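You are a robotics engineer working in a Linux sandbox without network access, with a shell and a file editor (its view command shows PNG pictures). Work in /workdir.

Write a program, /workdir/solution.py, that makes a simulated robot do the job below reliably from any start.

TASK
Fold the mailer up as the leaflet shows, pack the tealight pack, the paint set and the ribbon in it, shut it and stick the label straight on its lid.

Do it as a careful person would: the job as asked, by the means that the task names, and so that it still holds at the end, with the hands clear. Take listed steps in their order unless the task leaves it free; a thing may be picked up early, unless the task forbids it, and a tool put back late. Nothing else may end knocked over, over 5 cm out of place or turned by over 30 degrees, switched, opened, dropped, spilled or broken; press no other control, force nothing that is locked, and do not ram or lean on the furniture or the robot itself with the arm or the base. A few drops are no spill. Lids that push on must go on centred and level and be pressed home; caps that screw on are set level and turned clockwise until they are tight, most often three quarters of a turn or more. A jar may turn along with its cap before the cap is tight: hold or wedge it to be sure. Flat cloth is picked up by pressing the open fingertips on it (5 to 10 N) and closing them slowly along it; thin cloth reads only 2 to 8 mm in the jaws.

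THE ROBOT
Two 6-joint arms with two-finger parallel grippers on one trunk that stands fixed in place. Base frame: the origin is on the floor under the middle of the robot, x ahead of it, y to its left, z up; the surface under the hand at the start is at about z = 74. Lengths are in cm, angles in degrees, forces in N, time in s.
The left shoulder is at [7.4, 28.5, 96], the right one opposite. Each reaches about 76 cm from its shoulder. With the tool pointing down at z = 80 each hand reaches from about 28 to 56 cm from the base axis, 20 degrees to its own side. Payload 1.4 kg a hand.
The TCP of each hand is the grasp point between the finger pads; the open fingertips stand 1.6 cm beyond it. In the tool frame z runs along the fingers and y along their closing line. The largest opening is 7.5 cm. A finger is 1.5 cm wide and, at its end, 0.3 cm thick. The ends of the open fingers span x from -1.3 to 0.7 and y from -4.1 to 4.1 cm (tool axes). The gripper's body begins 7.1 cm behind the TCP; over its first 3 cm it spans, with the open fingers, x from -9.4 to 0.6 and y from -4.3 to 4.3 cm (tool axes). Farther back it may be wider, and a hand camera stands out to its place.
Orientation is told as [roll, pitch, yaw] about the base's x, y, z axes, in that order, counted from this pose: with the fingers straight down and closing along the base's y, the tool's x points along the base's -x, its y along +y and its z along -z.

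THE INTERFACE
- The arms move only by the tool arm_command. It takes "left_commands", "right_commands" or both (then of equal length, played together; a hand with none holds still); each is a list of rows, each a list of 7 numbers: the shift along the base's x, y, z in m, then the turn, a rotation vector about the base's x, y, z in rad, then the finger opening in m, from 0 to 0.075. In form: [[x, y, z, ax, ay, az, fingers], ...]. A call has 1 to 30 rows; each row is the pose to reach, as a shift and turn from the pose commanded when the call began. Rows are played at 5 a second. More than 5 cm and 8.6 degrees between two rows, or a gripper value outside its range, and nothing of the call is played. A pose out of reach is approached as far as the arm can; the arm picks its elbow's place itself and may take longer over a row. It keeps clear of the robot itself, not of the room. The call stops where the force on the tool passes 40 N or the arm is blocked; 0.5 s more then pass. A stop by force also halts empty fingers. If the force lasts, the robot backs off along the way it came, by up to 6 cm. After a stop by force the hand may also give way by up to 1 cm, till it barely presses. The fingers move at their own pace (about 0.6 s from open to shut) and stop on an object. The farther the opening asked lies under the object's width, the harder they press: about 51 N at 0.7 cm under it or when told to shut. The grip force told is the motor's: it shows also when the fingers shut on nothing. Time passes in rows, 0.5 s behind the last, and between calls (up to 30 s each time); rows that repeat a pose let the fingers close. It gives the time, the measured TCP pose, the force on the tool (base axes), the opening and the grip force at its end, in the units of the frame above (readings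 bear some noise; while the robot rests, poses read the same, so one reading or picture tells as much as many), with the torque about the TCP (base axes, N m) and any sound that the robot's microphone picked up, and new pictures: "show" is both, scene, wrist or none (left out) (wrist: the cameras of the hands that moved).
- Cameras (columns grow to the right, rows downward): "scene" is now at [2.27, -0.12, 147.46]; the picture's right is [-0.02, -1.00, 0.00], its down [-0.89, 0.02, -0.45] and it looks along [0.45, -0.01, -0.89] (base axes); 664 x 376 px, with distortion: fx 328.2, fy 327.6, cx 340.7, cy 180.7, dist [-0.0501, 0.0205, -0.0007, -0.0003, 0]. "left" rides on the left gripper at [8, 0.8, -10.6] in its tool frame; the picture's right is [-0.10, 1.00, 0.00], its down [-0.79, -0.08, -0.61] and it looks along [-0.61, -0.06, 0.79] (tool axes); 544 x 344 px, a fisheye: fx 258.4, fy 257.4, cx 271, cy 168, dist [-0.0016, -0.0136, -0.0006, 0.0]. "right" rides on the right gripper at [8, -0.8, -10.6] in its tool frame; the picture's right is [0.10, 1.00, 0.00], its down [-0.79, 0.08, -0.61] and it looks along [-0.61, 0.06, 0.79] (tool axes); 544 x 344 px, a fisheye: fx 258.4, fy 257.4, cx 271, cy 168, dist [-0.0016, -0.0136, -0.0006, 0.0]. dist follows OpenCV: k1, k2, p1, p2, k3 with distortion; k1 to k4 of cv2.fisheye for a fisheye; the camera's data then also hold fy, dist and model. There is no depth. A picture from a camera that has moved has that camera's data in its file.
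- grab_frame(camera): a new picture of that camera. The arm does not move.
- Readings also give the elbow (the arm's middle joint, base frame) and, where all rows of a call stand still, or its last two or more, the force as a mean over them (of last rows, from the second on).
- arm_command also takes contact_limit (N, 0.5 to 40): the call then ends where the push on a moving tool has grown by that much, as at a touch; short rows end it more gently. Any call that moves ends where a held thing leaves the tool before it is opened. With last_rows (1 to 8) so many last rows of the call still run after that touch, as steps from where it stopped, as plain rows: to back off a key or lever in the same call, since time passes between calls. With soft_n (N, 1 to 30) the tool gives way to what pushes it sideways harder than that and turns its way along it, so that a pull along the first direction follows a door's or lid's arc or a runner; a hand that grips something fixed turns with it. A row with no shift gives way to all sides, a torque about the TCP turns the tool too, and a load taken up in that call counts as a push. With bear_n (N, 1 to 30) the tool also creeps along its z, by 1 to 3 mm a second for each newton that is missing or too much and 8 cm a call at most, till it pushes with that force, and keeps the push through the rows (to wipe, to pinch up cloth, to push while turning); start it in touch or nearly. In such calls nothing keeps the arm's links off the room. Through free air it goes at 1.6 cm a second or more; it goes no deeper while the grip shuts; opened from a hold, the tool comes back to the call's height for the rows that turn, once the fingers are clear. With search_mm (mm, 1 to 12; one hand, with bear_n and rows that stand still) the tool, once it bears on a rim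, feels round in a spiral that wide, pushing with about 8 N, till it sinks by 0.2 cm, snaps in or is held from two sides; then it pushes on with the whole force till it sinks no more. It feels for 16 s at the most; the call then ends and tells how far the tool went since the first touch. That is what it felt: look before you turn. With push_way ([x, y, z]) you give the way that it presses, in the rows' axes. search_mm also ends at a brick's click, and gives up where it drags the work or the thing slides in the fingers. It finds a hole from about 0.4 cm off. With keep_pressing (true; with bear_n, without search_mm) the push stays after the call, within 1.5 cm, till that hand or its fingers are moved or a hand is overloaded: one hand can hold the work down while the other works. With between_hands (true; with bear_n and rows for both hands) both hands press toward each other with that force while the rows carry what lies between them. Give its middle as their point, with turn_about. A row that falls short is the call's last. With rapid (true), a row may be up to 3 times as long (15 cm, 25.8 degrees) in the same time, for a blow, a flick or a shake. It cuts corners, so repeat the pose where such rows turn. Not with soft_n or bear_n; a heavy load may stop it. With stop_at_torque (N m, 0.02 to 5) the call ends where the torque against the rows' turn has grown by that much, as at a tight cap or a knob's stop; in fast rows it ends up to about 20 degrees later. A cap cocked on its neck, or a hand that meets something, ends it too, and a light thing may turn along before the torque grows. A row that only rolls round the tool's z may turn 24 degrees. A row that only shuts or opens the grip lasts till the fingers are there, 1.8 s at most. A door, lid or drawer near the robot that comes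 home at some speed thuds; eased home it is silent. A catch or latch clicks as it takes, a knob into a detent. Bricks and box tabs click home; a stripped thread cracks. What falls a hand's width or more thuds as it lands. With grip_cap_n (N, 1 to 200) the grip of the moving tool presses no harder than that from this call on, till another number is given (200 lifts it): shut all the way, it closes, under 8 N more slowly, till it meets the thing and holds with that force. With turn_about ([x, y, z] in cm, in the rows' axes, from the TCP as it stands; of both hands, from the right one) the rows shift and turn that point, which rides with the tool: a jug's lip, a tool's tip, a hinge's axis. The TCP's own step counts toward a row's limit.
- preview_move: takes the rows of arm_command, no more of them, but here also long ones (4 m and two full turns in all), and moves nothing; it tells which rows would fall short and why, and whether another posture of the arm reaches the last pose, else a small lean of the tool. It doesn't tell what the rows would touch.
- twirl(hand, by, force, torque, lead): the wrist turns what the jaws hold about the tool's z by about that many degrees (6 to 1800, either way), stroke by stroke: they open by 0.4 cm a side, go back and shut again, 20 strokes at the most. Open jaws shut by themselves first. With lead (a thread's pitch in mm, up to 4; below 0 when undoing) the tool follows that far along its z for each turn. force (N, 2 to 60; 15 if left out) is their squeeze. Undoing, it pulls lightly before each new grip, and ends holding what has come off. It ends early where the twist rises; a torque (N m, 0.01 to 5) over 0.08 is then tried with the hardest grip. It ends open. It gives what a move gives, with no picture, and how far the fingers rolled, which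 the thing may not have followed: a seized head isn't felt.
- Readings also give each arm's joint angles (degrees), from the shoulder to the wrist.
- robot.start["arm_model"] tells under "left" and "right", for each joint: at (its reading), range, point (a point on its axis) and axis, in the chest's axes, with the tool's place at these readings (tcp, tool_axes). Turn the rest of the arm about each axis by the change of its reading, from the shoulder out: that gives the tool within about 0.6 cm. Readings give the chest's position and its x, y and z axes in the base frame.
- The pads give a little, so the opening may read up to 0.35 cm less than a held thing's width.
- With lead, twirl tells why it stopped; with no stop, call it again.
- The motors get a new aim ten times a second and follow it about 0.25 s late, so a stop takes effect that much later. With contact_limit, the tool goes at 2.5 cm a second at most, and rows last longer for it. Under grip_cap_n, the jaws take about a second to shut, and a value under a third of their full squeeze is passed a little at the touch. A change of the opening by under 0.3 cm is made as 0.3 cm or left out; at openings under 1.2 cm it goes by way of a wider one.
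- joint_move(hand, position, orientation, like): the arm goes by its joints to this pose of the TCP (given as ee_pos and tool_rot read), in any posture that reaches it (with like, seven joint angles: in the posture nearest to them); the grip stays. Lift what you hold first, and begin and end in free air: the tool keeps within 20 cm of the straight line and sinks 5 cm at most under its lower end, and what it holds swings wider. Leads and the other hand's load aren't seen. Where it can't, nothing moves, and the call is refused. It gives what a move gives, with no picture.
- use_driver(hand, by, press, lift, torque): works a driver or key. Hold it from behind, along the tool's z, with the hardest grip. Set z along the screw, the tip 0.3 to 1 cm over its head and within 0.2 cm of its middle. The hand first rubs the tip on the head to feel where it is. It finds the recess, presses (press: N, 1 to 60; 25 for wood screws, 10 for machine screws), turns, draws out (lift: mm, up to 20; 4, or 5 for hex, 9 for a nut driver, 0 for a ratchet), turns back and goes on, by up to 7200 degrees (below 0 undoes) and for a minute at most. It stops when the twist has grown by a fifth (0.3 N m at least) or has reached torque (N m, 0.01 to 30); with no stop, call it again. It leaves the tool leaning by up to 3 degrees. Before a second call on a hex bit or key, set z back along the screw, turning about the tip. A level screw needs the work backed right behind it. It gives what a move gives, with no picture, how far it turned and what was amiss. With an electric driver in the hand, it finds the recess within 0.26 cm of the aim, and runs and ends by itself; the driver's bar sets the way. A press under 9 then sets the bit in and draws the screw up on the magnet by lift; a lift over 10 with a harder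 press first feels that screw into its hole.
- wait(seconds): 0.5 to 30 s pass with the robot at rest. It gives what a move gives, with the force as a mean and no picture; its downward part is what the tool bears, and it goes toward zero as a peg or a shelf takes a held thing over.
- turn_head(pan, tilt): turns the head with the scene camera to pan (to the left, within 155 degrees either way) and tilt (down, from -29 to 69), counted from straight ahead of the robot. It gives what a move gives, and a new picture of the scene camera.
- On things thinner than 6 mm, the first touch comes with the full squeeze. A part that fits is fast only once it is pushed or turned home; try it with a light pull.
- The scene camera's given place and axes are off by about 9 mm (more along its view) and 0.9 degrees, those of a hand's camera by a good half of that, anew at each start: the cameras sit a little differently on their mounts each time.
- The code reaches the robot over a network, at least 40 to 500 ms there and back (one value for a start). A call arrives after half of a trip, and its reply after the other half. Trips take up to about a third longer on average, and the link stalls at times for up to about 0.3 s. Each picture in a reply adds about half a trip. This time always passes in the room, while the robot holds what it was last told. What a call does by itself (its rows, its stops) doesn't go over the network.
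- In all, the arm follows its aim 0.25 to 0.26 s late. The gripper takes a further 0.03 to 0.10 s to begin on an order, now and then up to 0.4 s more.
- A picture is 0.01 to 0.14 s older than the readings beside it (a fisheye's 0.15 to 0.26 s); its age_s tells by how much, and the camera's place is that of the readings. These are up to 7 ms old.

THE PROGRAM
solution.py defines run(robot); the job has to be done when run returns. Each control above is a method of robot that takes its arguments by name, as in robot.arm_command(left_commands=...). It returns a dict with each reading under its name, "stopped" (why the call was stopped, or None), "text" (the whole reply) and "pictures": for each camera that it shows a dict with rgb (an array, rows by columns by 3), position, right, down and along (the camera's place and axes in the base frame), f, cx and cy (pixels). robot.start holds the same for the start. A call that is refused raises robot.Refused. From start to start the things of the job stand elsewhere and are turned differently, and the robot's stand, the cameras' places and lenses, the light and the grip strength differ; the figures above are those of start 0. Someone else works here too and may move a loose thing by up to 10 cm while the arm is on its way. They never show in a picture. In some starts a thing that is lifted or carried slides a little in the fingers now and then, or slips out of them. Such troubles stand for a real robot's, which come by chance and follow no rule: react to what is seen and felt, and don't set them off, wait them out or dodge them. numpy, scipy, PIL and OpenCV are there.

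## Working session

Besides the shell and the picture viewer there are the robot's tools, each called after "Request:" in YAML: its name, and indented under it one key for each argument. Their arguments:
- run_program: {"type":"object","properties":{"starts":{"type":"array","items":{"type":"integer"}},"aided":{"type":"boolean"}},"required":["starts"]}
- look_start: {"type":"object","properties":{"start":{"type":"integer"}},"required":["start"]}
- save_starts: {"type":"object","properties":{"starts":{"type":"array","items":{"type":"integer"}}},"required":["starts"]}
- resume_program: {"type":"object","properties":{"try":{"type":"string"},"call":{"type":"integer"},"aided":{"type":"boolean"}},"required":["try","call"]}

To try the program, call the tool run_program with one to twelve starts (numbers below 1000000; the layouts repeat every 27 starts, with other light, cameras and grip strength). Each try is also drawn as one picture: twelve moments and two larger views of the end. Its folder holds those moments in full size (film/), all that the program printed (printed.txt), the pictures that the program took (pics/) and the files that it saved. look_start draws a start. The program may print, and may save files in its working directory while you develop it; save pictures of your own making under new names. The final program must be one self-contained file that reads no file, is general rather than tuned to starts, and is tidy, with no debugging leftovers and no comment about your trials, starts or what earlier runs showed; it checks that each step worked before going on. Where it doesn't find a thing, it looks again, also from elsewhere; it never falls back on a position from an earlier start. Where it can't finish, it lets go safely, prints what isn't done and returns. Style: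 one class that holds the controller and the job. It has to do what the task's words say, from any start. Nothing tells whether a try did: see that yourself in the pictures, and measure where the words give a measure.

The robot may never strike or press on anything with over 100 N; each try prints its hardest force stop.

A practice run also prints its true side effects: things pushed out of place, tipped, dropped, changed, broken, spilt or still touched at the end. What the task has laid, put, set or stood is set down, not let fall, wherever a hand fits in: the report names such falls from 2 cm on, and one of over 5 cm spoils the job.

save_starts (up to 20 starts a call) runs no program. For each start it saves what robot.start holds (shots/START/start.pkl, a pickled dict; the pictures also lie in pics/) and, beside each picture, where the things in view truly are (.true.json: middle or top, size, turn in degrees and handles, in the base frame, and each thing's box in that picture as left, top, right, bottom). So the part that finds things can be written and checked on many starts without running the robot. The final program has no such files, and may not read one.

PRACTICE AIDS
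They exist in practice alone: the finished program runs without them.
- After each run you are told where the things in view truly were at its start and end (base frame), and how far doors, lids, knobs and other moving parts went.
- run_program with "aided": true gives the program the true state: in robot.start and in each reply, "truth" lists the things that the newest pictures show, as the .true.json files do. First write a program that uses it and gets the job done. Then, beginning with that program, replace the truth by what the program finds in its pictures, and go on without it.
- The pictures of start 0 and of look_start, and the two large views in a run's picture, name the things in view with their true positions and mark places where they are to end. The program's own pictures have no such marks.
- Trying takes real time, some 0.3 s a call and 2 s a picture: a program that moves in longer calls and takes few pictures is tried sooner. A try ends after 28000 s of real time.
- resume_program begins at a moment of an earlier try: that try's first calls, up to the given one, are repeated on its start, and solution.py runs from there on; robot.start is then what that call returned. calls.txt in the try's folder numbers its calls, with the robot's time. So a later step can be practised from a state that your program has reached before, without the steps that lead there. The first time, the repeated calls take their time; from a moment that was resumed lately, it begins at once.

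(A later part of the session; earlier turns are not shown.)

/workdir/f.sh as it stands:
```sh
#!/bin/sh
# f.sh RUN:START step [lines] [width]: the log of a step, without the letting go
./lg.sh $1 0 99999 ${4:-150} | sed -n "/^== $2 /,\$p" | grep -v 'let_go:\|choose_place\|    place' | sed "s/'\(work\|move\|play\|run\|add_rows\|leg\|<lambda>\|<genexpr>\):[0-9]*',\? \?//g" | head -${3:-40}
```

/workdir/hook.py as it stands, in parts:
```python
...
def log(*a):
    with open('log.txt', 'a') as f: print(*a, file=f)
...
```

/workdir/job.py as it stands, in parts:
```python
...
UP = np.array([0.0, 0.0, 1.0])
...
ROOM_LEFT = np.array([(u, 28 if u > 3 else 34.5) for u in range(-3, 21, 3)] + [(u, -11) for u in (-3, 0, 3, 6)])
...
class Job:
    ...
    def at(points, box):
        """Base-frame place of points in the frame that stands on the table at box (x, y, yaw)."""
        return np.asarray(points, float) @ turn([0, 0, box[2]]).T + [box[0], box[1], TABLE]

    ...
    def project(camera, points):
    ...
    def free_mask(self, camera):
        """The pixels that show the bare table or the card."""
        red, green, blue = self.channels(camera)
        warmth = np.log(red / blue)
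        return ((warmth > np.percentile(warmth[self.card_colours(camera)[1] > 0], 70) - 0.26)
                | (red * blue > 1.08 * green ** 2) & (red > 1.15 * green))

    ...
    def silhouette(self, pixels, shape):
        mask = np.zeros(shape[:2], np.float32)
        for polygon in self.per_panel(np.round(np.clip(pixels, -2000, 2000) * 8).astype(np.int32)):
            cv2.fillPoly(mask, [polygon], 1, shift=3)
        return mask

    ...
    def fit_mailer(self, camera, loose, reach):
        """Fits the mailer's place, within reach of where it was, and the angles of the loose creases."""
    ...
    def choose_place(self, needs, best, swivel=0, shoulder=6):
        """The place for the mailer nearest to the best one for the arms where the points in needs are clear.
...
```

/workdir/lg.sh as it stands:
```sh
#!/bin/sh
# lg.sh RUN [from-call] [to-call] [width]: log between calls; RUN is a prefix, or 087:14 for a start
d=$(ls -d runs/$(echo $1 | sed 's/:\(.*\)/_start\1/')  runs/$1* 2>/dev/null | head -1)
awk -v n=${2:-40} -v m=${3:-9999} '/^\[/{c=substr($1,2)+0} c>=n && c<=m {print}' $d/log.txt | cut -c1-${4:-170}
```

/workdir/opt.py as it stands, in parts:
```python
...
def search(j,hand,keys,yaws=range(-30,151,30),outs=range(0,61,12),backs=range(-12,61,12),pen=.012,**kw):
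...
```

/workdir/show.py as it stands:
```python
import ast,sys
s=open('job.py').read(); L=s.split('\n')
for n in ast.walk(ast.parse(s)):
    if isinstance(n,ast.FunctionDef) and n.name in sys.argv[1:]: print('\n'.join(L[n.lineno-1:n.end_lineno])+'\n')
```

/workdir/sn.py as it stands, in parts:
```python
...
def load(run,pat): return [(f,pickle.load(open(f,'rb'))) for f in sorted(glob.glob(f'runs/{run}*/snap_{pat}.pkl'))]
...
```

Request:
run_program:
  starts: [191,193]
  aided: true

```text
start 191: the program ran to its end; ended at 343 s after 298 calls; force stops 0; side effects: parcel right side is still touched; parcel right inner is still touched; picture: runs/137_start191/film.png
truly, at the start (base frame, cm): mailer middle [42.1, -15.1, 74.1], turned -64.0 degrees; tealight pack middle [37.3, -41.8, 75.9], turned -108.0 degrees; mailer inside top [42.4, -14.9, 74.3], turned -64.0 degrees; paint set middle [45.7, -44.9, 75.9], turned -115.0 degrees; ribbon middle [54.1, -48.1, 75.8], turned -111.0 degrees; label middle [49.5, 26.0, 81.5], turned -90.0 degrees; mailer left inner wall middle [33.3, 2.8, 74.1], turned to 0.0 degrees (shut 90.0, open 0.0); mailer left wall top middle [34.8, -0.3, 74.1], turned to 0.0 degrees (shut 90.0, open 0.0); mailer left front ear middle [29.0, -8.1, 74.1], turned to -0.0 degrees (shut 90.0, open 0.0); mailer left outer wall middle [36.4, -3.4, 74.1], turned to -0.0 degrees (shut 90.0, open 0.0); mailer left back ear middle [44.6, -0.5, 74.1], turned to 0.0 degrees (shut 90.0, open 0.0); mailer front wall middle [34.2, -19.0, 74.1], turned to 0.0 degrees (shut 90.0, open 0.0); mailer right front ear middle [39.6, -29.7, 74.1], turned to -0.0 degrees (shut 90.0, open 0.0); mailer back wall middle [50.0, -11.2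, 74.1], turned to -0.0 degrees (shut 90.0, open 0.0); mailer left lid wing middle [52.9, 2.5, 74.1], turned to 0.0 degrees (shut 90.0, open 0.0); project board middle [45.7, -44.9, 74.4], turned -111.0 degrees
truly, at the end (base frame, cm): mailer middle [39.8, -8.8, 74.1], turned -91.0 degrees; tealight pack middle [37.3, -41.8, 75.9], turned -108.0 degrees; mailer inside top [40.2, -8.8, 74.3], turned -91.0 degrees; paint set middle [45.7, -44.9, 75.9], turned -115.0 degrees; ribbon middle [54.1, -48.1, 75.8], turned -111.0 degrees; label middle [49.5, 26.0, 81.5], turned -90.0 degrees; mailer right inner wall middle [39.7, -18.0, 77.3], turned to 89.3 degrees (shut 90.0, open 0.0); mailer right outer wall middle [39.7, -18.6, 77.3], turned to 90.0 degrees (shut 90.0, open 0.0); mailer right front ear middle [36.4, -18.3, 77.3], turned to 89.6 degrees (shut 90.0, open 0.0); mailer right wall top middle [39.7, -18.3, 80.4], turned to 91.2 degrees (shut 90.0, open 0.0); mailer right back ear middle [42.9, -18.3, 77.2], turned to 89.6 degrees (shut 90.0, open 0.0); mailer left lid wing middle [47.1, 2.2, 85.8], turned to 1.3 degrees (shut 90.0, open 0.0); mailer front wall middle [34.0, -8.7, 77.3], turned to 88.0 degrees (shut 90.0, open 0.0); mailer left front ear middle [36.6, 0.6, 77.3], turned to 93.9 degrees (shut 90.0, open 0.0); mailer left wall top middle [40.0, 7.7, 74.2], turned to 1.1 degrees (shut 90.0, open 0.0); mailer left inner wall middle [40.0, 11.1, 74.3], turned to 1.2 degrees (shut 90.0, open 0.0)
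truly, parts that move: mailer left inner wall turns from 90 (shut) to 0 (open) degrees: 0 at the start, 0 to 7.7 on the way, 1.2 at the end; mailer left wall top turns from 90 (shut) to 0 (open) degrees: 0 at the start, 0 to 11.9 on the way, 1.1 at the end; mailer left front ear turns from 90 (shut) to 0 (open) degrees: -0 at the start, -0.6 to 172 on the way, 93.9 at the end; mailer left outer wall turns from 90 (shut) to 0 (open) degrees: -0 at the start, -0 to 2.5 on the way, 0.2 at the end; mailer left back ear turns from 90 (shut) to 0 (open) degrees: 0 at the start, -41 to 171.8 on the way, 94.7 at the end; mailer front wall turns from 90 (shut) to 0 (open) degrees: 0 at the start, 0 to 117.9 on the way, 88 at the end; mailer right front ear turns from 90 (shut) to 0 (open) degrees: -0 at the start, -0 to 170.4 on the way, 89.6 at the end; mailer back wall turns from 90 (shut) to 0 (open) degrees: -0 at the start, -0.1 to 162.1 on the way, 88.8 at the end

start 193: the program ran to its end; ended at 446 s after 396 calls; force stops 1, the hardest at 40 N; side effects: parcel right side is still touched; parcel right inner is still touched; picture: runs/137_start193/film.png
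truly, at the start (base frame, cm): mailer middle [34.2, 2.3, 74.1], turned -89.0 degrees; tealight pack middle [30.3, -36.1, 75.9], turned -77.0 degrees; mailer inside top [34.6, 2.3, 74.3], turned -89.0 degrees; paint set middle [39.2, -34.6, 75.9], turned -84.0 degrees; ribbon middle [48.1, -33.1, 75.8], turned -80.0 degrees; label middle [39.5, 36.0, 81.5], turned -90.0 degrees; mailer right inner wall middle [34.4, -17.6, 74.1], turned to 0.0 degrees (shut 90.0, open 0.0); mailer right wall top middle [34.4, -14.2, 74.1], turned to 0.0 degrees (shut 90.0, open 0.0); mailer front wall middle [25.5, 2.2, 74.1], turned to 0.0 degrees (shut 90.0, open 0.0); project board middle [39.2, -34.6, 74.4], turned -80.0 degrees; mailer right outer wall middle [34.4, -10.7, 74.1], turned to -0.0 degrees (shut 90.0, open 0.0); mailer left front ear middle [25.5, 14.2, 74.1], turned to -0.0 degrees (shut 90.0, open 0.0); mailer right front ear middle [25.7, -9.8, 74.1], turned to -0.0 degrees (shut 90.0, open 0.0); mailer left outer wall middle [34.1, 15.3, 74.1], turned to -0.0 degrees (shut 90.0, open 0.0); mailer right back ear middle [43.0, -9.6, 74.1], turned to 0.0 degrees (shut 90.0, open 0.0); mailer back wall middle [43.1, 2.4, 74.1], turned to -0.0 degrees (shut 90.0, open 0.0)
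truly, at the end (base frame, cm): mailer middle [39.5, -5.2, 74.1], turned -91.0 degrees; tealight pack middle [30.3, -36.1, 75.9], turned -77.0 degrees; mailer inside top [39.9, -5.3, 74.3], turned -91.0 degrees; paint set middle [39.2, -34.6, 75.9], turned -84.0 degrees; ribbon middle [48.1, -33.1, 75.8], turned -80.0 degrees; mailer right inner wall middle [39.3, -14.4, 77.3], turned to 87.2 degrees (shut 90.0, open 0.0); mailer right outer wall middle [39.3, -15.1, 77.3], turned to 90.4 degrees (shut 90.0, open 0.0); mailer right wall top middle [39.3, -14.7, 80.4], turned to 93.3 degrees (shut 90.0, open 0.0); mailer right front ear middle [36.1, -14.7, 77.2], turned to 89.9 degrees (shut 90.0, open 0.0); mailer right back ear middle [42.4, -14.8, 77.1], turned to 89.9 degrees (shut 90.0, open 0.0); mailer left lid wing middle [46.4, 5.7, 85.9], turned to 1.3 degrees (shut 90.0, open 0.0); mailer front wall middle [33.7, -5.2, 77.3], turned to 88.8 degrees (shut 90.0, open 0.0); mailer right lid wing middle [46.3, -16.4, 85.8], turned to -5.9 degrees (shut 90.0, open 0.0); mailer left front ear middle [36.4, 4.1, 77.2], turned to 94.0 degrees (shut 90.0, open 0.0); mailer back wall middle [45.1, -5.3, 77.3], turned to 90.9 degrees (shut 90.0, open 0.0); mailer left wall top middle [39.7, 11.2, 74.2], turned to 1.1 degrees (shut 90.0, open 0.0)
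truly, parts that move: mailer right inner wall turns from 90 (shut) to 0 (open) degrees: 0 at the start, 0 to 111.5 on the way, 87.2 at the end; mailer right wall top turns from 90 (shut) to 0 (open) degrees: 0 at the start, 0 to 98.1 on the way, 93.3 at the end; mailer front wall turns from 90 (shut) to 0 (open) degrees: 0 at the start, 0 to 120.4 on the way, 88.8 at the end; mailer right outer wall turns from 90 (shut) to 0 (open) degrees: -0 at the start, -0 to 90.4 on the way, 90.4 at the end; mailer left front ear turns from 90 (shut) to 0 (open) degrees: -0 at the start, -0.6 to 172 on the way, 94 at the end; mailer right front ear turns from 90 (shut) to 0 (open) degrees: -0 at the start, -0 to 169.5 on the way, 89.9 at the end; mailer left outer wall turns from 90 (shut) to 0 (open) degrees: -0 at the start, -0 to 2.6 on the way, 0.6 at the end; mailer right back ear turns from 90 (shut) to 0 (open) degrees: 0 at the start, -77.1 to 172 on the way, 89.9 at the end
```

```bash
cd /workdir && ./f.sh 137:193 front 60 170
```

```text
== front call 58 t=63 cpu=7 [33.81  2.19  0.76] 
    fit 2 moved [-0.    0.   -0.02] err [ 0.01 -0.    0.01] {'front': 0} 288 0
[71] slide_blank:978   | d[-0.0,-0.0,0] L[0.8,-0.5,8.5]F[-1,0,0]g7.5/0
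[74] slide_blank:979   | d[-0.0,0.0,0] L[0.2,0.1,0.5]F[-2,1,9]g7.5/0
[76] slide_blank:986   | d[1.8,-0.3,-1] L[3.0,0.1,0.7]F[-4,0,7]g7.5/0
    fit 2 moved [ 1.78 -0.27 -0.43] err [0.01 0.02 0.08] {} 239 14
[79] slide_blank:986   | d[2.9,0.3,-1] L[5.2,0.9,0.7]F[-4,0,6]g7.5/0
    fit 2 moved [ 2.86  0.27 -1.3 ] err [-0.03 -0.   -0.08] {} 237 17
[82] slide_blank:986   | d[1.2,0.5,0] L[3.9,1.5,0.7]F[-3,-1,6]g7.5/0
    fit 2 moved [ 1.21  0.52 -0.16] err [-0.02  0.02 -0.23] {} 234 11
[85] slide_blank:989   | d[-0.1,-0.0,0] L[1.1,-0.3,8.4]F[0,0,-1]g7.5/0
[87] slide_blank:990   | d[-0.1,-0.0,0] L[-3.6,28.1,17.2]F[2,0,0]g0.0/44
[92] fold_front:1123   | d[0.0,0.0,0] L[-3.7,28.0,17.0]F[1,1,0]g0.0/44 R[-2.7,-28.0,17.0]F[1,1,0]g0.0/44
[94] lift_front_edge:1031   | d[0.0,0.0,0] R[-8.9,-3.6,7.0]F[0,0,0]g7.4/0
    fit 2 moved [0.02 0.01 0.01] err [-0.01 -0.02 -0.05] {'front': -1} 240 0
[97] lift_front_edge:1032   | d[0.0,0.0,0] R[-8.9,-3.6,1.6]F[1,0,1]g7.4/0
[105] lift_front_edge:1034   | d[0.0,0.0,0] R[-9.3,-3.9,0.0]F[6,0,20]g7.4/0
[107] lift_front_edge:1035   | d[-0.1,0.0,0] R[-9.4,-4.1,-0.1]F[-1,1,22]g7.0/0
[109] lift_front_edge:1037   | d[-0.1,0.0,0] R[-9.3,-4.0,-0.1]F[0,0,24]g6.5/11
[113] lift_front_edge:1038  F=4 | d[-0.2,0.0,0] tilt4 R[-5.8,-4.1,0.2]F[-1,0,19]g0.0/22 stopped in row 20 (right hand): the force on the tool passed its limit at 40 N (th
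[115] lift_front_edge:1041  F=9 | d[-0.1,0.0,0] R[-7.8,-3.9,3.2]F[-1,0,12]g7.4/0
[117] lift_front_edge:1042   | d[0.4,0.0,0] R[-6.8,-3.4,6.7]F[2,1,0]g7.5/0
    fit 2 moved [0.46 0.1  0.23] err [0.05 0.08 0.18] {'front': 7} 225 1
[120] fold_front:1126   | d[-0.0,-0.1,-0] R[-1.6,-28.0,16.6]F[0,0,0]g0.0/44
    fit 2 moved [-0.02 -0.04  0.02] err [0.02 0.04 0.2 ] {'front': 8} 284 1
[127] fold_front:1123   | d[-0.0,-0.0,-0] L[-3.7,27.9,16.9]F[-1,0,0]g0.0/44 R[-1.7,-27.9,16.6]F[1,1,0]g0.0/44
[129] lift_front_edge:1031   | d[-0.0,-0.0,-0] R[-7.7,-3.5,6.6]F[0,-1,0]g7.4/0
    fit 2 moved [-0.    0.03 -0.06] err [0.02 0.07 0.14] {'front': 8} 231 1
[132] lift_front_edge:1032  F=5 | d[-0.0,-0.1,-0] tilt4 R[-7.7,-3.5,1.4]F[0,0,1]g7.4/0
[140] lift_front_edge:1034   | d[0.2,0.0,-1] tilt6 R[-8.3,-3.8,0.4]F[4,-2,26]g7.4/0
[142] lift_front_edge:1035   | d[0.2,0.0,-1] tilt6 R[-8.5,-4.0,0.0]F[4,0,25]g6.9/0
[144] lift_front_edge:1037   | d[0.2,-0.1,-1] tilt5 R[-10.5,-4.1,-0.3]F[-1,0,27]g0.0/5
[148] lift_front_edge:1038   | d[0.5,-0.2,-1] tilt5 R[-8.8,-3.8,0.2]F[-9,2,15]g0.0/0
[150] lift_front_edge:1041   | d[0.7,-0.2,-1] tilt4 R[-9.3,-3.7,3.3]F[-4,2,10]g7.4/0
[152] lift_front_edge:1042  F=9 | d[2.5,0.8,3] tilt5 R[-6.8,-3.2,7.2]F[1,0,0]g7.5/0
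    fit 2 moved [3.02 1.01 3.1 ] err [0.54 0.18 0.38] {'front': -14} 127 11
[155] fold_front:1126   | d[-0.5,-0.2,-0] tilt5 R[-4.2,-27.9,17.3]F[2,0,0]g0.0/44
    fit 2 moved [ 0.04 -0.15 -0.08] err [0.58 0.02 0.3 ] {'front': -15} 138 19
[162] fold_front:1123   | d[-0.6,-0.0,-0] tilt5 L[-3.2,28.1,16.8]F[-2,0,-1]g0.0/44 R[-4.1,-27.9,17.3]F[1,1,-1]g0.0/44
[164] lift_front_edge:1031   | d[-0.6,-0.0,-0] tilt5 L[-8.7,3.6,7.2]F[0,1,1]g7.4/0
    fit 2 moved [-0.09 -0.13  0.17] err [ 0.48 -0.11  0.48] {'front': -11} 115 25
[167] lift_front_edge:1032   | d[-0.5,0.1,-0] tilt5 L[-8.6,3.5,1.8]F[0,0,1]g7.4/0
[169] lift_front_edge:1034   | d[-0.5,0.2,-0] tilt4 L[-9.3,4.0,0.0]F[5,0,20]g7.3/0
[171] lift_front_edge:1035  B=4 | d[-0.5,0.2,-0] L[-9.4,4.3,-0.1]F[0,0,24]g7.0/0
[173] lift_front_edge:1037   | d[-0.5,0.2,-0] L[-9.4,4.3,-0.2]F[-1,1,24]g6.9/11
[177] lift_front_edge:1038  F=55 | d[-0.4,0.2,-0] L[-7.6,3.9,2.2]F[-5,0,23]g5.8/13
[179] lift_front_edge:1041  F=28 | d[-0.4,0.2,-0] L[-8.1,3.8,3.0]F[-2,1,10]g7.4/0
[181] lift_front_edge:1042  B=2 | d[-0.5,0.2,-0] tilt2 L[-7.9,3.4,7.1]F[1,-1,-1]g7.5/0
    fit 2 moved [-0.28  0.13 -0.45] err [ 0.2  -0.08  0.02] {'front': 23} 170 19
[184] bend_front:1073   | d[-0.2,0.1,-0] tilt2 L[-8.5,4.0,2.3]F[0,1,1]g5.4/0
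[186] bend_front:1075  F=50 | d[-0.3,0.4,1] L[-8.1,4.0,2.7]F[0,0,1]g0.3/9
[188] bend_front:1078  F=120 | d[-0.5,0.4,1] L[-4.3,4.1,3.0]F[-2,-1,5]g0.3/6
[190] bend_front:1079  F=90 | d[-0.5,0.7,1] L[-6.0,4.2,3.7]F[1,-1,0]g0.3/7
    fit 2 moved [-0.45  0.6   0.52] err [ 0.05 -0.08 -0.03] {} 220 0
[193] bend_front:1082  F=88 | d[-0.4,0.4,0] tilt2 L[-5.8,4.0,4.0]F[1,-1,-2]g0.3/6
[195] bend_front:1082  F=86 | d[0.2,0.8,1] tilt3 L[-5.5,4.2,4.1]F[2,-1,0]g0.3/6
[199] bend_front:1082  F=89 B=0 | d[-0.2,0.7,1] L[-5.9,4.3,3.4]F[1,1,8]g0.3/7
    fit 2 moved [-0.2   0.75  0.51] err [-0.01  0.06 -0.24] {} 275 0
[202] bend_front:1083  F=65 | d[-0.4,0.0,-0] L[-7.4,3.7,3.1]F[-1,0,3]g0.3/7
[204] release_front:1110  F=63 | d[-0.3,-0.1,-0] L[-7.3,3.3,3.2]F[0,-1,0]g3.2/0
```

View /workdir/runs/136_start191/film.png

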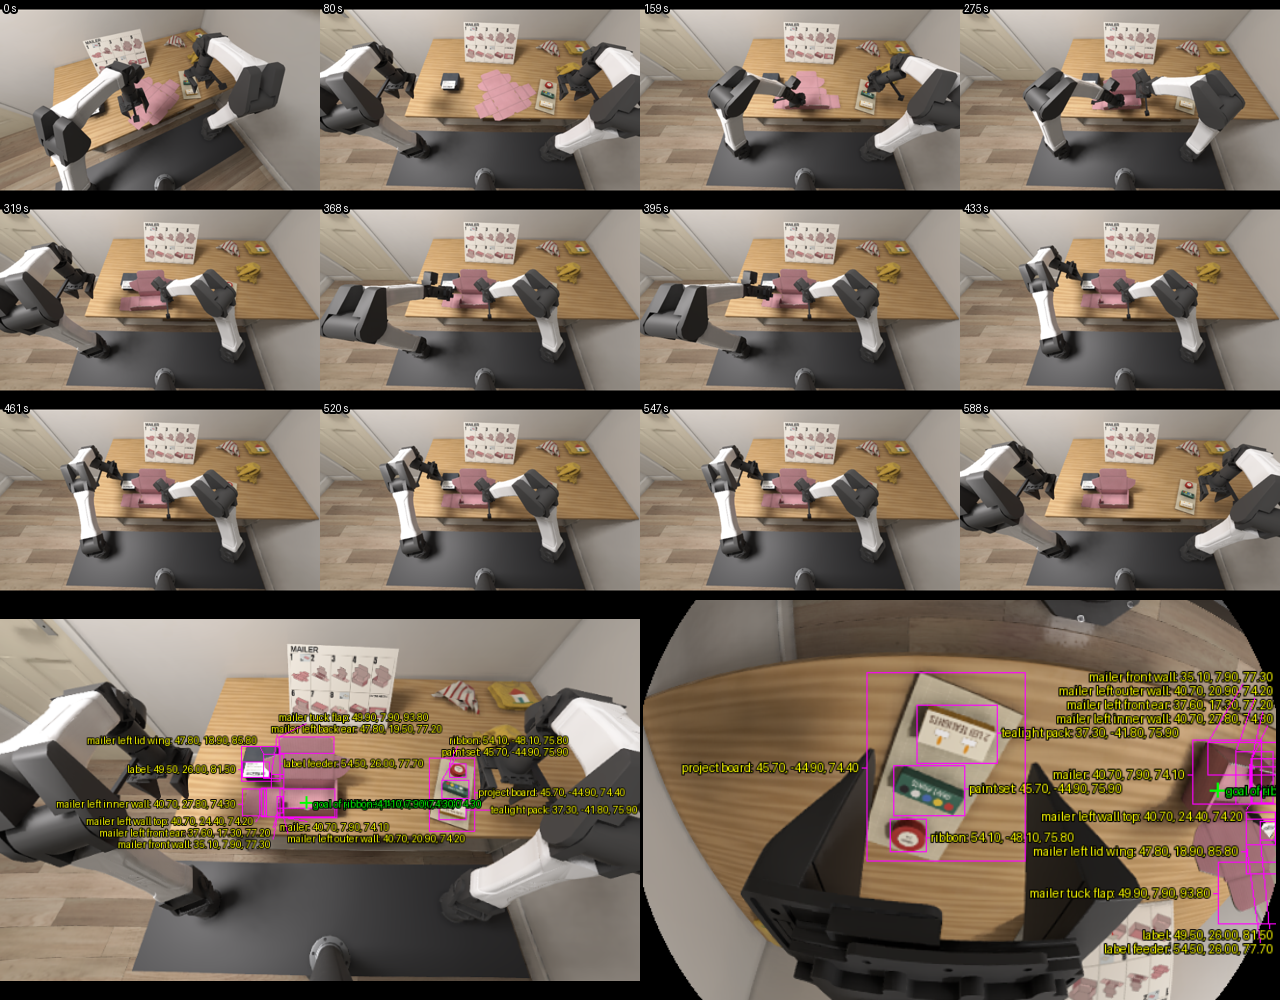

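```bash
cd /workdir && python show.py choose_place free_mask change_hands hold_tray steady_for place_tray card_colours; ls runs/136_start191/pics | grep png | sed -n '20,75p' | tr '\n' ' '; grep -n 'place' runs/137_start191/log.txt | cut -c1-120; sed -n '1,3p;270,300p' runs/136_start191/calls.txt | cut -c1-100
```

```text
    def card_colours(self, camera):
        """Masks of the pink card and the wood, and a picture that is bright on the card."""
        red, green, blue = self.channels(camera)
        tint, lit = np.log(red * blue / green ** 2), red + green + blue > 150
        return (np.float32(lit & (tint > 0.18) & (tint < 0.9)), np.float32(lit & (tint < 0.05) & (red > 1.2 * blue)),
                red + blue - 2 * green)

    def free_mask(self, camera):
        """The pixels that show the bare table or the card."""
        red, green, blue = self.channels(camera)
        warmth = np.log(red / blue)
        return ((warmth > np.percentile(warmth[self.card_colours(camera)[1] > 0], 70) - 0.26)
                | (red * blue > 1.08 * green ** 2) & (red > 1.15 * green))

    def choose_place(self, needs, best, swivel=0, shoulder=6):
        """The place for the mailer nearest to the best one for the arms where the points in needs are clear.

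        It keeps back from the table's edge. From y = shoulder on to the left, it has to stand farther out and turned
        to the right by swivel for each cm.
        """
        best = np.r_[max(best[0], self.nearest), best[1:]]
        self.park(*HANDS)
        self.locate()
        camera = self.look()
        rims = self.project(camera, self.at(self.rims(self.angles, 100 * UP), self.box))
        free, x, y = self.plan_view(camera, self.free_mask(camera) + self.silhouette(rims, camera.rgb.shape), 0)
        free = cv2.morphologyEx(np.uint8(free > 0.5), cv2.MORPH_CLOSE, np.ones((3, 3)))
        room = (cv2.distanceTransform(free, cv2.DIST_L2, 5) - cv2.distanceTransform(1 - free, cv2.DIST_L2, 5)) / 2

        def pose(ahead, left):
            return np.array([ahead, left, best[2]]) + max(left - shoulder, 0) * np.array([0.35, 0, -swivel])

        def cost(spot):
            points = self.at(np.c_[needs, np.zeros(len(needs))], pose(*spot))
            clear = self.sample(room, (points[:, 1::-1] - [y[0, 0], x[0, 0]]) * 2).min()
            return 8 * max(0, 1.5 - clear) + np.linalg.norm((spot - best[:2]) * [2, 1])

        return pose(*min(np.mgrid[38:43.1:0.5, -12:16.1:0.5].reshape(2, -1).T, key=cost))

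    def hold_tray(self):
        """The right hand takes the finished side wall, unless it has it, and holds the mailer down at its place."""
        for _ in range(3):
            if self.arms["right"].held_box is not None:
                break
            self.approach("right", self.wall_grip("right", 9, grip=3, free=True), "lid")
            self.work("right", self.wall_grip("right", grip=3, step=1.5))
            self.work("right", self.wall_grip("right"), rest=3)
            if 0.5 < self.width("right") < 1.3:
                self.arms["right"].held_box = self.box
            else:
                self.let_go_of_tray()
        if self.arms["right"].held_box is None:
            raise RuntimeError("the side wall can't be held")
        self.locate()
        self.carry("right", self.wall_grip("right"))
        self.work("right", self.wall_grip("right", press=10))

    def steady_for(self, hand):
        """The other hand holds the mailer down while this one folds."""
        return self.hold_front() if hand == "right" else self.hold_tray()

    def change_hands(self):
        if self.arms["left"].held_box is not None:
            self.release_front()
        self.stand_by(*HANDS)
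        self.place = self.choose_place(ROOM_LEFT, [39, np.clip(self.box[1], -6, 2), 0])
        self.hold_tray()

    def place_tray(self):
        """Sees to it that the finished mailer stands free where both arms reach it well."""
        if self.arms["right"].held_box is not None:
            self.stand_by("left")
            self.let_go_of_tray()
        self.place = self.choose_place(ROOM_TRAY, [40, np.clip(self.box[1], -6, -1), 0], shoulder=-1)
        if (abs(self.place - self.box) > [1.5, 2, 5]).any():
            self.hold_tray()
            self.let_go_of_tray()
            self.park("right")

060_right.png 063_right.png 067_scene.png 068_scene.png 071_scene.png 072_scene.png 073_scene.png 083_scene.png 108_scene.png 118_scene.png 132_scene.png 139_scene.png 142_scene.png 156_scene.png 161_scene.png 166_scene.png 167_scene.png 168_scene.png 173_scene.png 201_scene.png 202_scene.png 207_scene.png 219_scene.png 220_scene.png 221_scene.png 228_scene.png 229_scene.png 238_scene.png 256_scene.png 265_scene.png 266_scene.png 269_scene.png 274_scene.png 287_scene.png 300_scene.png 313_scene.png 316_scene.png 329_scene.png 334_scene.png 339_scene.png 340_scene.png 341_scene.png 346_scene.png 358_scene.png 359_scene.png 360_scene.png 365_scene.png 377_scene.png 378_scene.png 397_scene.png 400_scene.png 405_scene.png 410_scene.png 421_scene.png 422_scene.png 423_scene.png 25:[60] choose_place:825   | d[0.0,0.0,0] L[15.2,55.9,22.0]F[2,1,1]g7.5/0 R[-22.2,-18.9,22.0]F[0,0,1]g7.5/0
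26:    place [39.5 -1.   0. ]
112:[243] choose_place:825   | d[-0.0,-0.2,-0] L[-7.3,42.2,22.0]F[-2,-2,0]g7.5/0 R[-11.3,-41.6,22.1]F[-2,0,0]g7.5/0
114:    place [39.  -8.5  0. ]
1 0.1 s preview_move
2 3.3 s arm_command
3 4.7 s turn_head
270 306.2 s arm_command
271 306.3 s preview_move
272 307.3 s arm_command
273 307.4 s preview_move
274 308.4 s arm_command
275 308.5 s preview_move
276 310.1 s arm_command
277 310.2 s grab_frame
278 310.4 s preview_move
279 311.8 s arm_command
280 311.9 s preview_move
281 313.1 s arm_command
282 313.1 s preview_move
283 314.1 s arm_command
284 314.2 s preview_move
285 315.2 s arm_command
286 315.3 s preview_move
287 316.3 s arm_command
288 316.3 s preview_move
289 317.9 s arm_command
290 318.0 s grab_frame
291 318.2 s preview_move
292 319.4 s arm_command
293 319.4 s grab_frame
294 319.6 s preview_move
295 321.2 s arm_command
296 321.3 s preview_move
297 322.7 s arm_command
298 322.8 s preview_move
299 323.8 s arm_command
300 323.9 s preview_move
```

```bash
cd /workdir && python show.py look plan_view; cat runs/136_start191/pics/266_scene.json | head -c 600; echo; cat > t38.py <<'EOF'
import pickle,sys,glob,json
import numpy as np, cv2
from job import *
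st=pickle.load(open('runs/137_start191/ck_change.pkl','rb'))
sn=pickle.load(open(sorted(glob.glob('runs/137_start191/snap_*choose_place_scene.pkl'))[-1],'rb'))
j=Job.__new__(Job); j.__dict__.update(st['job'])
out=[]
for tag in ('137','136'):
    cam=sn['camera']
    if tag=='136':
        cam=SimpleNamespace(**vars(cam)); cam.rgb=cv2.imread('runs/136_start191/pics/266_scene.png')[...,::-1].copy()
    j.box,j.angles=sn['box'],sn['angles']
    f=j.fit_mailer(cam,(),4); print(tag,j.box,f.box if f else None,j.nearest); j.box=f.box
    j.park=lambda *a:None; j.locate=lambda *a:None; j.look=lambda *a:cam
    print(j.choose_place(ROOM_LEFT,[39,np.clip(j.box[1],-6,2),0]))
    rims=j.project(cam,j.at(j.rims(j.angles,100*UP),j.box))
    m=j.free_mask(cam)+j.silhouette(rims,cam.rgb.shape)
    im=cam.rgb.copy(); im[m<0.5]=im[m<0.5]//2+[0,0,120]
    out.append(cv2.resize(np.hstack([cam.rgb[20:250,130:560],im[20:250,130:560]]),None,fx=1.5,fy=1.5))
cv2.imwrite('view/a.png',np.vstack(out)[...,::-1])
EOF
python t38.py
```

```text
    def look(self, name="scene"):
        """A new picture of that camera with the place where the camera truly is."""
        shot = self.robot.grab_frame(camera=name)["pictures"][name]
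        axes = Rotation.from_matrix(np.array([shot["right"], shot["down"], shot["along"]]).T).as_matrix()
        camera = SimpleNamespace(
            rgb=shot["rgb"], position=np.array(shot["position"]), axes=axes, dist=shot["dist"],
            fisheye=shot["model"] == "fisheye", focal=np.array([shot["f"], shot["fy"]]),
            centre=np.array([shot["cx"], shot["cy"]]))
        if name == "scene":
            return self.shifted(camera, self.scene_error)
        arm = self.arms[name]
        camera.q = self.read_joints(name)
        tcp, rot = self.fk(arm, camera.q)[:2]
        camera.mount = rot.T @ (camera.position - tcp) - TIP, rot.T @ axes
        camera.position, camera.axes = self.hand_camera(arm, camera, arm.error)
        return camera

    def plan_view(self, camera, image, height, size=0.5):
        """The image as seen from above on a level at this height over the table, and each cell's x and y."""
        x, y = np.meshgrid(np.arange(-10, 110, size), np.arange(-75, 75, size), indexing="ij")
        return self.sample(image, self.project(camera, np.stack([x, y, np.full_like(x, TABLE + height)], -1))), x, y

{"position": [2.69, -0.01, 147.84], "right": [-0.0013, -1.0, 0.0], "down": [-0.8666, 0.0012, -0.499], "along": [0.499, -0.0007, -0.8666], "f": 245.1, "cx": 340.7, "cy": 180.7, "fy": 244.6, "dist": [-0.0501, 0.0205, -0.0007, -0.0003, 0], "model": "radial", "age_s": 0.023}
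137 [39.43244006 -0.34692363  2.16735302] [39.43011831 -0.33641674  2.12796302] 38.0
[39.  -8.5  0. ]
136 [39.43244006 -0.34692363  2.16735302] [39.44749877 -0.59959384  2.75416273] 38.0
[39.  -8.5  0. ]
```

View /workdir/view/a.png

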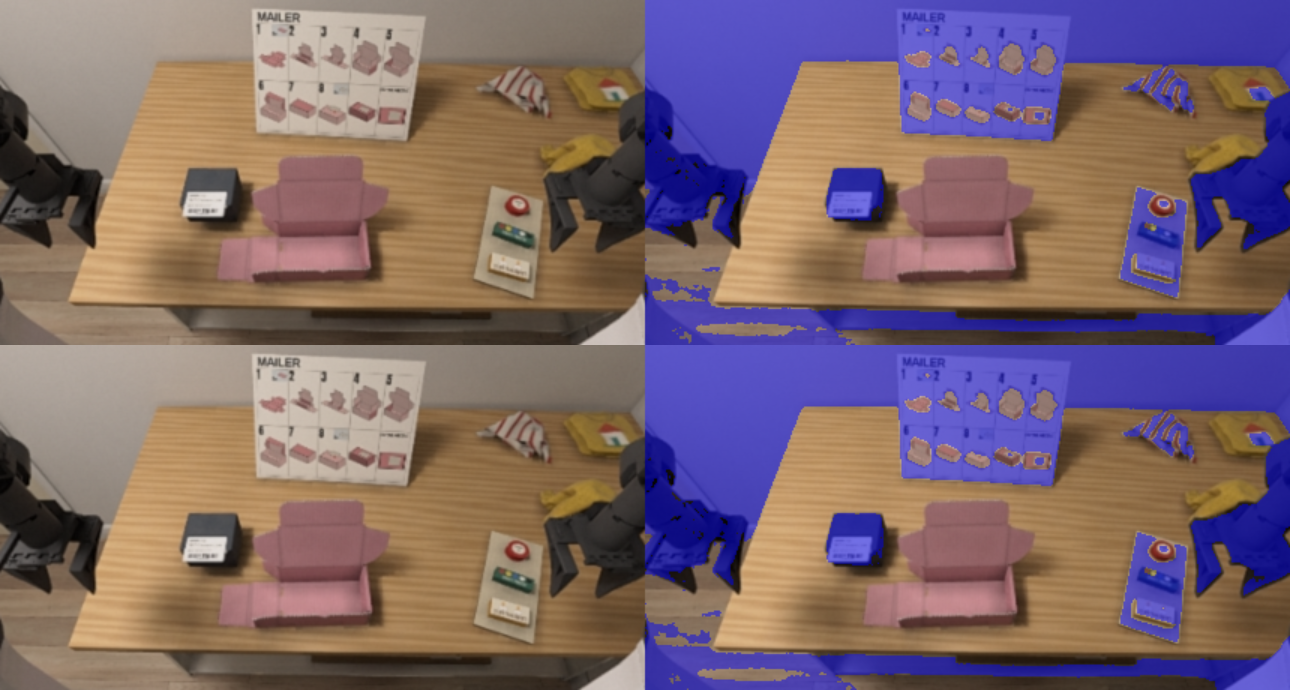

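```bash
cd /workdir && cat >> t38.py <<'EOF'
for b in (-0.6,0,0.5): print(b, j.choose_place(ROOM_LEFT,[39,b,0]))
FULL=np.array([(u, v) for u in range(-3, 21, 3) for v in (-11 * (u < 7), 14, 21, 28, 28 if u > 3 else 34.5)])
for b in (-0.6,0,0.5,2): print('full',b, j.choose_place(FULL,[39,b,0]))
EOF
python t38.py | tail -7; cat > t39.py <<'EOF'
import glob,re
for d in sorted(glob.glob('runs/1[123][0-9]_start*')):
    try: L=open(d+'/log.txt').read().split('\n')
    except Exception: continue
    if int(d[5:8])<118: continue
    rows=[l for l in L if 'lift_front_edge' in l and l.startswith('[')]
    out=[]; F=0
    for i in range(0,len(rows)-7,8):
        r=rows[i:i+8]
        def g(l):
            m=re.search(r' ([LR])\[([^\]]*)\]F\[([^\]]*)\]g([\d.]+)/(\d+)',l); return m[1],eval('['+m[2]+']'),float(m[4])
        F=re.search(r'F=(-?\d+)',r[5]); d7=re.search(r'd\[([^\]]*)\]',r[7])
        out.append(f"{g(r[0])[0]} u{g(r[3])[1][0]:.1f} z{g(r[3])[1][2]:.1f} w{g(r[4])[2]} w{g(r[5])[2]} F{F[1] if F else '-'} d[{d7[1] if d7 else ''}]")
    if out: print(d[5:].replace('_start',':'),' || '.join(out))
EOF
python t39.py
```

```text
-0.6 [39.  -8.5  0. ]
0 [39.  -8.5  0. ]
0.5 [39.875  8.5    0.   ]
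full -0.6 [39.  -8.5  0. ]
full 0 [39.  -8.5  0. ]
full 0.5 [39.  -8.5  0. ]
full 2 [39.  -8.5  0. ]
120:108 L u-9.7 z-0.1 w6.6 w5.9 F52 d[0.4,-0.2,-0]
120:109 R u-9.7 z-0.2 w6.2 w5.9 F48 d[-0.1,0.0,-0]
120:111 R u-9.5 z0.1 w0.0 w0.0 F- d[0.6,-0.2,0] || R u-9.7 z0.1 w6.5 w0.0 F2 d[0.0,0.0,-0] || R u-9.6 z0.1 w6.6 w0.0 F8 d[0.1,-0.1,-0] || R u-9.7 z0.0 w6.2 w5.8 F61 d[0.1,0.1,-0]
120:112 L u-9.8 z-0.2 w6.5 w5.9 F49 d[-0.1,-0.0,-0]
120:113 L u-9.3 z-0.4 w6.7 w5.8 F51 d[0.1,0.0,-1]
120:114 R u-9.4 z-0.2 w6.7 w5.8 F52 d[0.1,0.1,0]
120:115 R u-9.2 z0.1 w6.5 w0.0 F- d[0.3,-0.1,0] || R u-9.6 z-0.2 w6.2 w5.9 F53 d[0.1,-0.1,0]
120:116 L u-9.4 z-0.2 w6.6 w0.0 F12 d[0.2,0.0,-0] || L u-9.5 z-0.3 w6.1 w5.8 F65 d[-0.0,0.0,-1]
120:121 L u-8.9 z-0.3 w6.3 w5.9 F54 d[-0.1,0.0,0]
120:124 L u-9.4 z-0.1 w6.6 w0.0 F8 d[0.2,-0.0,-0] || L u-9.6 z-0.1 w6.1 w5.8 F62 d[-0.0,-0.1,0]
120:127 L u-8.9 z0.0 w6.7 w5.9 F53 d[-0.1,0.1,-0]
120:130 R u-9.4 z-0.1 w6.2 w5.9 F53 d[0.1,0.2,0]
121:111 R u-9.9 z-0.3 w6.5 w0.0 F6 d[-0.3,0.2,-0] || R u-9.8 z-0.1 w6.1 w5.8 F59 d[-0.1,-0.0,-0]
122:135 L u-9.8 z-0.3 w6.4 w5.9 F53 d[0.2,-0.3,0]
122:136 R u-9.6 z-0.1 w6.4 w5.9 F48 d[0.1,0.1,-0]
122:138 R u-9.7 z-0.2 w6.6 w5.9 F52 d[-0.0,0.1,-0]
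122:139 R u-9.3 z-0.2 w6.5 w5.9 F48 d[0.1,-0.0,0]
122:140 L u-9.2 z-0.4 w6.7 w5.9 F51 d[0.2,0.1,-1]
122:141 R u-9.5 z-0.4 w6.3 w5.9 F52 d[-0.1,0.1,0]
122:142 R u-9.1 z0.1 w6.8 w0.0 F13 d[0.2,-0.2,0] || R u-9.6 z-0.3 w6.2 w5.8 F66 d[0.0,-0.1,1]
122:143 R u-9.4 z0.0 w6.5 w0.0 F7 d[0.1,-0.0,-0] || L u-9.6 z-0.2 w6.3 w5.8 F61 d[-0.1,0.0,0]
122:148 L u-9.4 z-1.7 w6.5 w0.0 F0 d[0.6,-0.2,0] || L u-9.4 z-0.9 w0.0 w0.0 F- d[4.8,1.9,-2] || L u-9.9 z-1.3 w4.0 w0.0 F- d[0.5,0.1,-0] || L u-9.7 z-1.2 w3.5 w0.0 F- d[0.7,0.2,-1] || L u-9.4 z-1.1 w0.0 w0.0 F- d[4.4,2.3,-1]
122:151 L u-9.1 z0.0 w6.5 w5.9 F52 d[0.2,-0.1,0]
122:154 L u-9.0 z0.0 w6.5 w5.9 F52 d[-0.1,0.1,-0]
126:143 R u-10.0 z-0.1 w6.3 w5.9 F45 d[0.0,0.0,-1]
126:146 R u-9.7 z-0.2 w6.5 w5.9 F45 d[-0.1,-0.0,-0]
126:147 R u-9.6 z-0.2 w6.3 w5.9 F49 d[0.1,-0.0,-0]
126:148 L u-8.9 z-0.3 w6.6 w5.9 F54 d[-0.1,0.0,-0]
126:150 L u-8.9 z-0.3 w6.8 w5.9 F55 d[0.2,0.1,-1]
126:152 L u-9.5 z-0.2 w6.6 w5.9 F46 d[0.1,0.1,-1]
126:153 R u-9.2 z-0.1 w6.6 w0.0 F10 d[0.0,0.0,-0] || R u-9.4 z-0.2 w6.1 w5.8 F63 d[-0.1,0.0,-0]
126:155 R u-9.3 z-0.1 w6.6 w0.0 F5 d[0.1,-0.0,0] || R u-9.7 z-0.2 w6.1 w5.9 F58 d[-0.1,-0.0,-0]
126:156 R u-8.8 z-0.0 w6.8 w5.9 F45 d[-0.2,-0.2,1]
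126:157 R u-9.8 z-0.3 w6.3 w5.9 F53 d[-0.0,0.1,0]
126:158 R u-9.1 z-0.4 w6.5 w5.9 F54 d[0.1,-0.0,0]
126:160 R u-9.3 z-0.2 w6.7 w0.0 F8 d[0.0,-0.1,0] || R u-9.5 z-0.3 w6.1 w5.8 F62 d[-0.1,-0.0,0]
131:175 L u-9.0 z-0.2 w6.7 w5.9 F55 d[-0.0,-0.0,0]
131:179 L u-9.2 z-0.2 w6.9 w5.9 F45 d[0.1,0.0,0]
131:181 L u-8.9 z-0.1 w6.6 w5.9 F52 d[0.0,0.0,0]
131:194 L u-9.5 z-0.3 w6.6 w5.9 F48 d[0.2,0.1,-1]
137:191 L u-9.4 z-0.4 w6.6 w5.8 F52 d[-0.0,0.2,0]
137:193 R u-9.4 z-0.1 w6.5 w0.0 F4 d[0.4,0.0,0] || R u-8.5 z0.0 w0.0 w0.0 F- d[2.5,0.8,3] || L u-9.4 z-0.1 w6.9 w5.8 F55 d[-0.5,0.2,-0]
```

```bash
cd /workdir && python show.py halt play strain commands row in_short_steps park stand_by approach; grep -n 'stopped' runs/137_start193/log.txt | cut -c1-60; grep -h -o 'stopped in row[^\n]*' runs/137_start193/calls.txt | head; sed -n 108,116p runs/137_start193/calls.txt | cut -c1-400; grep -c 'force on the tool passed' runs/12[0-9]_*/log.txt runs/13*/log.txt | grep -v ':0'
```

```text
    def commands(self, rows, margin=0.0):
        """The first rows as arm_command takes them, or nearer to the robot by a margin."""
        def row(origin, axes, tcp, rot, grip):
            return [*((tcp - origin - [margin, 0, margin / 2]) / 100), *np.radians(turn_of(rot @ axes.T)),
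                    np.clip(grip, 0, 7.5) / 100]

        return {hand + "_commands": [row(*self.arms[hand].sent, *pose) for pose in poses[:30]]
                for hand, poses in rows.items()}

    def halt(self):
        """Takes the plan back to where the arms have got to."""
        for hand, arm in self.arms.items():
            arm.q, arm.push = self.read_joints(hand), np.zeros(6)

    def play(self, rows, **options):
        """Sends rows to the robot; goes on after a slight shortfall, and once after a stop that leaves no force."""
        stops = 0
        while len(next(iter(rows.values()))):
            rows = self.within_reach(rows)
            self.reply = self.robot.arm_command(**self.commands(rows), **options)
            text, stop = self.reply["text"], self.reply["stopped"]
            self.clicks += sum(heard.count("click") for heard in re.findall("heard:.*", text))
            short = re.search(r"row (\d+).*short by ([\d.]+) cm and ([\d.]+) degrees", text)
            done = int(short[1]) if short else 30
            for hand, poses in rows.items():
                self.arms[hand].sent = poses[:done][-1][:2]
            if stop or short and (float(short[2]) > 0.6 or float(short[3]) > 8):
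                stops += "left the tool" not in (stop or "")
                for hand, arm in self.arms.items():
                    arm.sent = self.read_pose(hand)
                    rows.setdefault(hand, [self.command_for(arm)] * len(poses))
                row = re.search(r"row (\d+)", stop or "")
                if not row or stops > 1 or stops and max(map(self.strain, HANDS)) > 8:
                    self.halt()
                    raise RuntimeError(f"a move was cut short: {stop or 'out of reach'}")
                done = max(int(row[1]) - 1, 0)
            rows = {hand: poses[done:] for hand, poses in rows.items()}

    def strain(self, hand):
        """How much harder the hand pushes than it is meant to."""
        return np.linalg.norm(self.reply[hand + "_wrist_force"]) - np.linalg.norm(self.arms[hand].push[:3])

    def in_short_steps(self, rows):
        """Puts further rows between those that lie farther apart than a row can go."""
        last, short = {hand: self.arms[hand].sent for hand in rows}, {hand: [] for hand in rows}
        for poses in zip(*rows.values()):
            steps = [(tcp - last[hand][0], turn_of(rot @ last[hand][1].T)) for hand, (tcp, rot, _) in zip(rows, poses)]
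            count = 1 + int(max(max(np.linalg.norm(shift) / 4.8, np.linalg.norm(spin) / 8.2) for shift, spin in steps))
            for hand, (shift, spin), pose in zip(rows, steps, poses):
                short[hand] += [(last[hand][0] + shift * part, turn(spin * part) @ last[hand][1], pose[2])
                                for part in np.arange(1, count + 1) / count]
                last[hand] = pose
        return short

    def park(self, *hands):
        """Takes hands well aside and opens them, unless one has the label."""
        self.move(step=4, **{hand: waypoint([30, 42 * SIDE[hand], 96], DOWN, 7.5 * (self.slip is None), free=True)
                             for hand in hands})

    def stand_by(self, *hands):
        """Takes hands aside, out of the scene camera's view of the mailer."""
        self.move(step=4, frame=lambda hand: [np.clip(self.box[0], 38, 42), np.clip(self.box[1], -8, 8), 0],
                  **{hand: waypoint([-3, 28 * SIDE[hand], 17], lean(hand, 45, 25, 15), free=True) for hand in hands})

    def approach(self, hand, path, *loose):
        """Brings a hand near the mailer, and follows it if it has been moved meanwhile."""
        for _ in range(3):
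            self.work(hand, path, step=3.5, rest=2)
            if self.locate(*loose) < 1.5:
                return

        def row(origin, axes, tcp, rot, grip):
            return [*((tcp - origin - [margin, 0, margin / 2]) / 100), *np.radians(turn_of(rot @ axes.T)),
                    np.clip(grip, 0, 7.5) / 100]

47:[113] lift_front_edge:1038  F=4 | d[-0.2,0.0,0] tilt4 R[-
108 106.5 s preview_move
109 113.2 s arm_command
110 113.3 s preview_move
111 117.7 s arm_command
112 117.8 s preview_move
113 121.7 s arm_command
114 121.8 s preview_move
115 124.4 s arm_command
116 124.5 s preview_move
runs/122_start135/log.txt:1
runs/137_start193/log.txt:1
```

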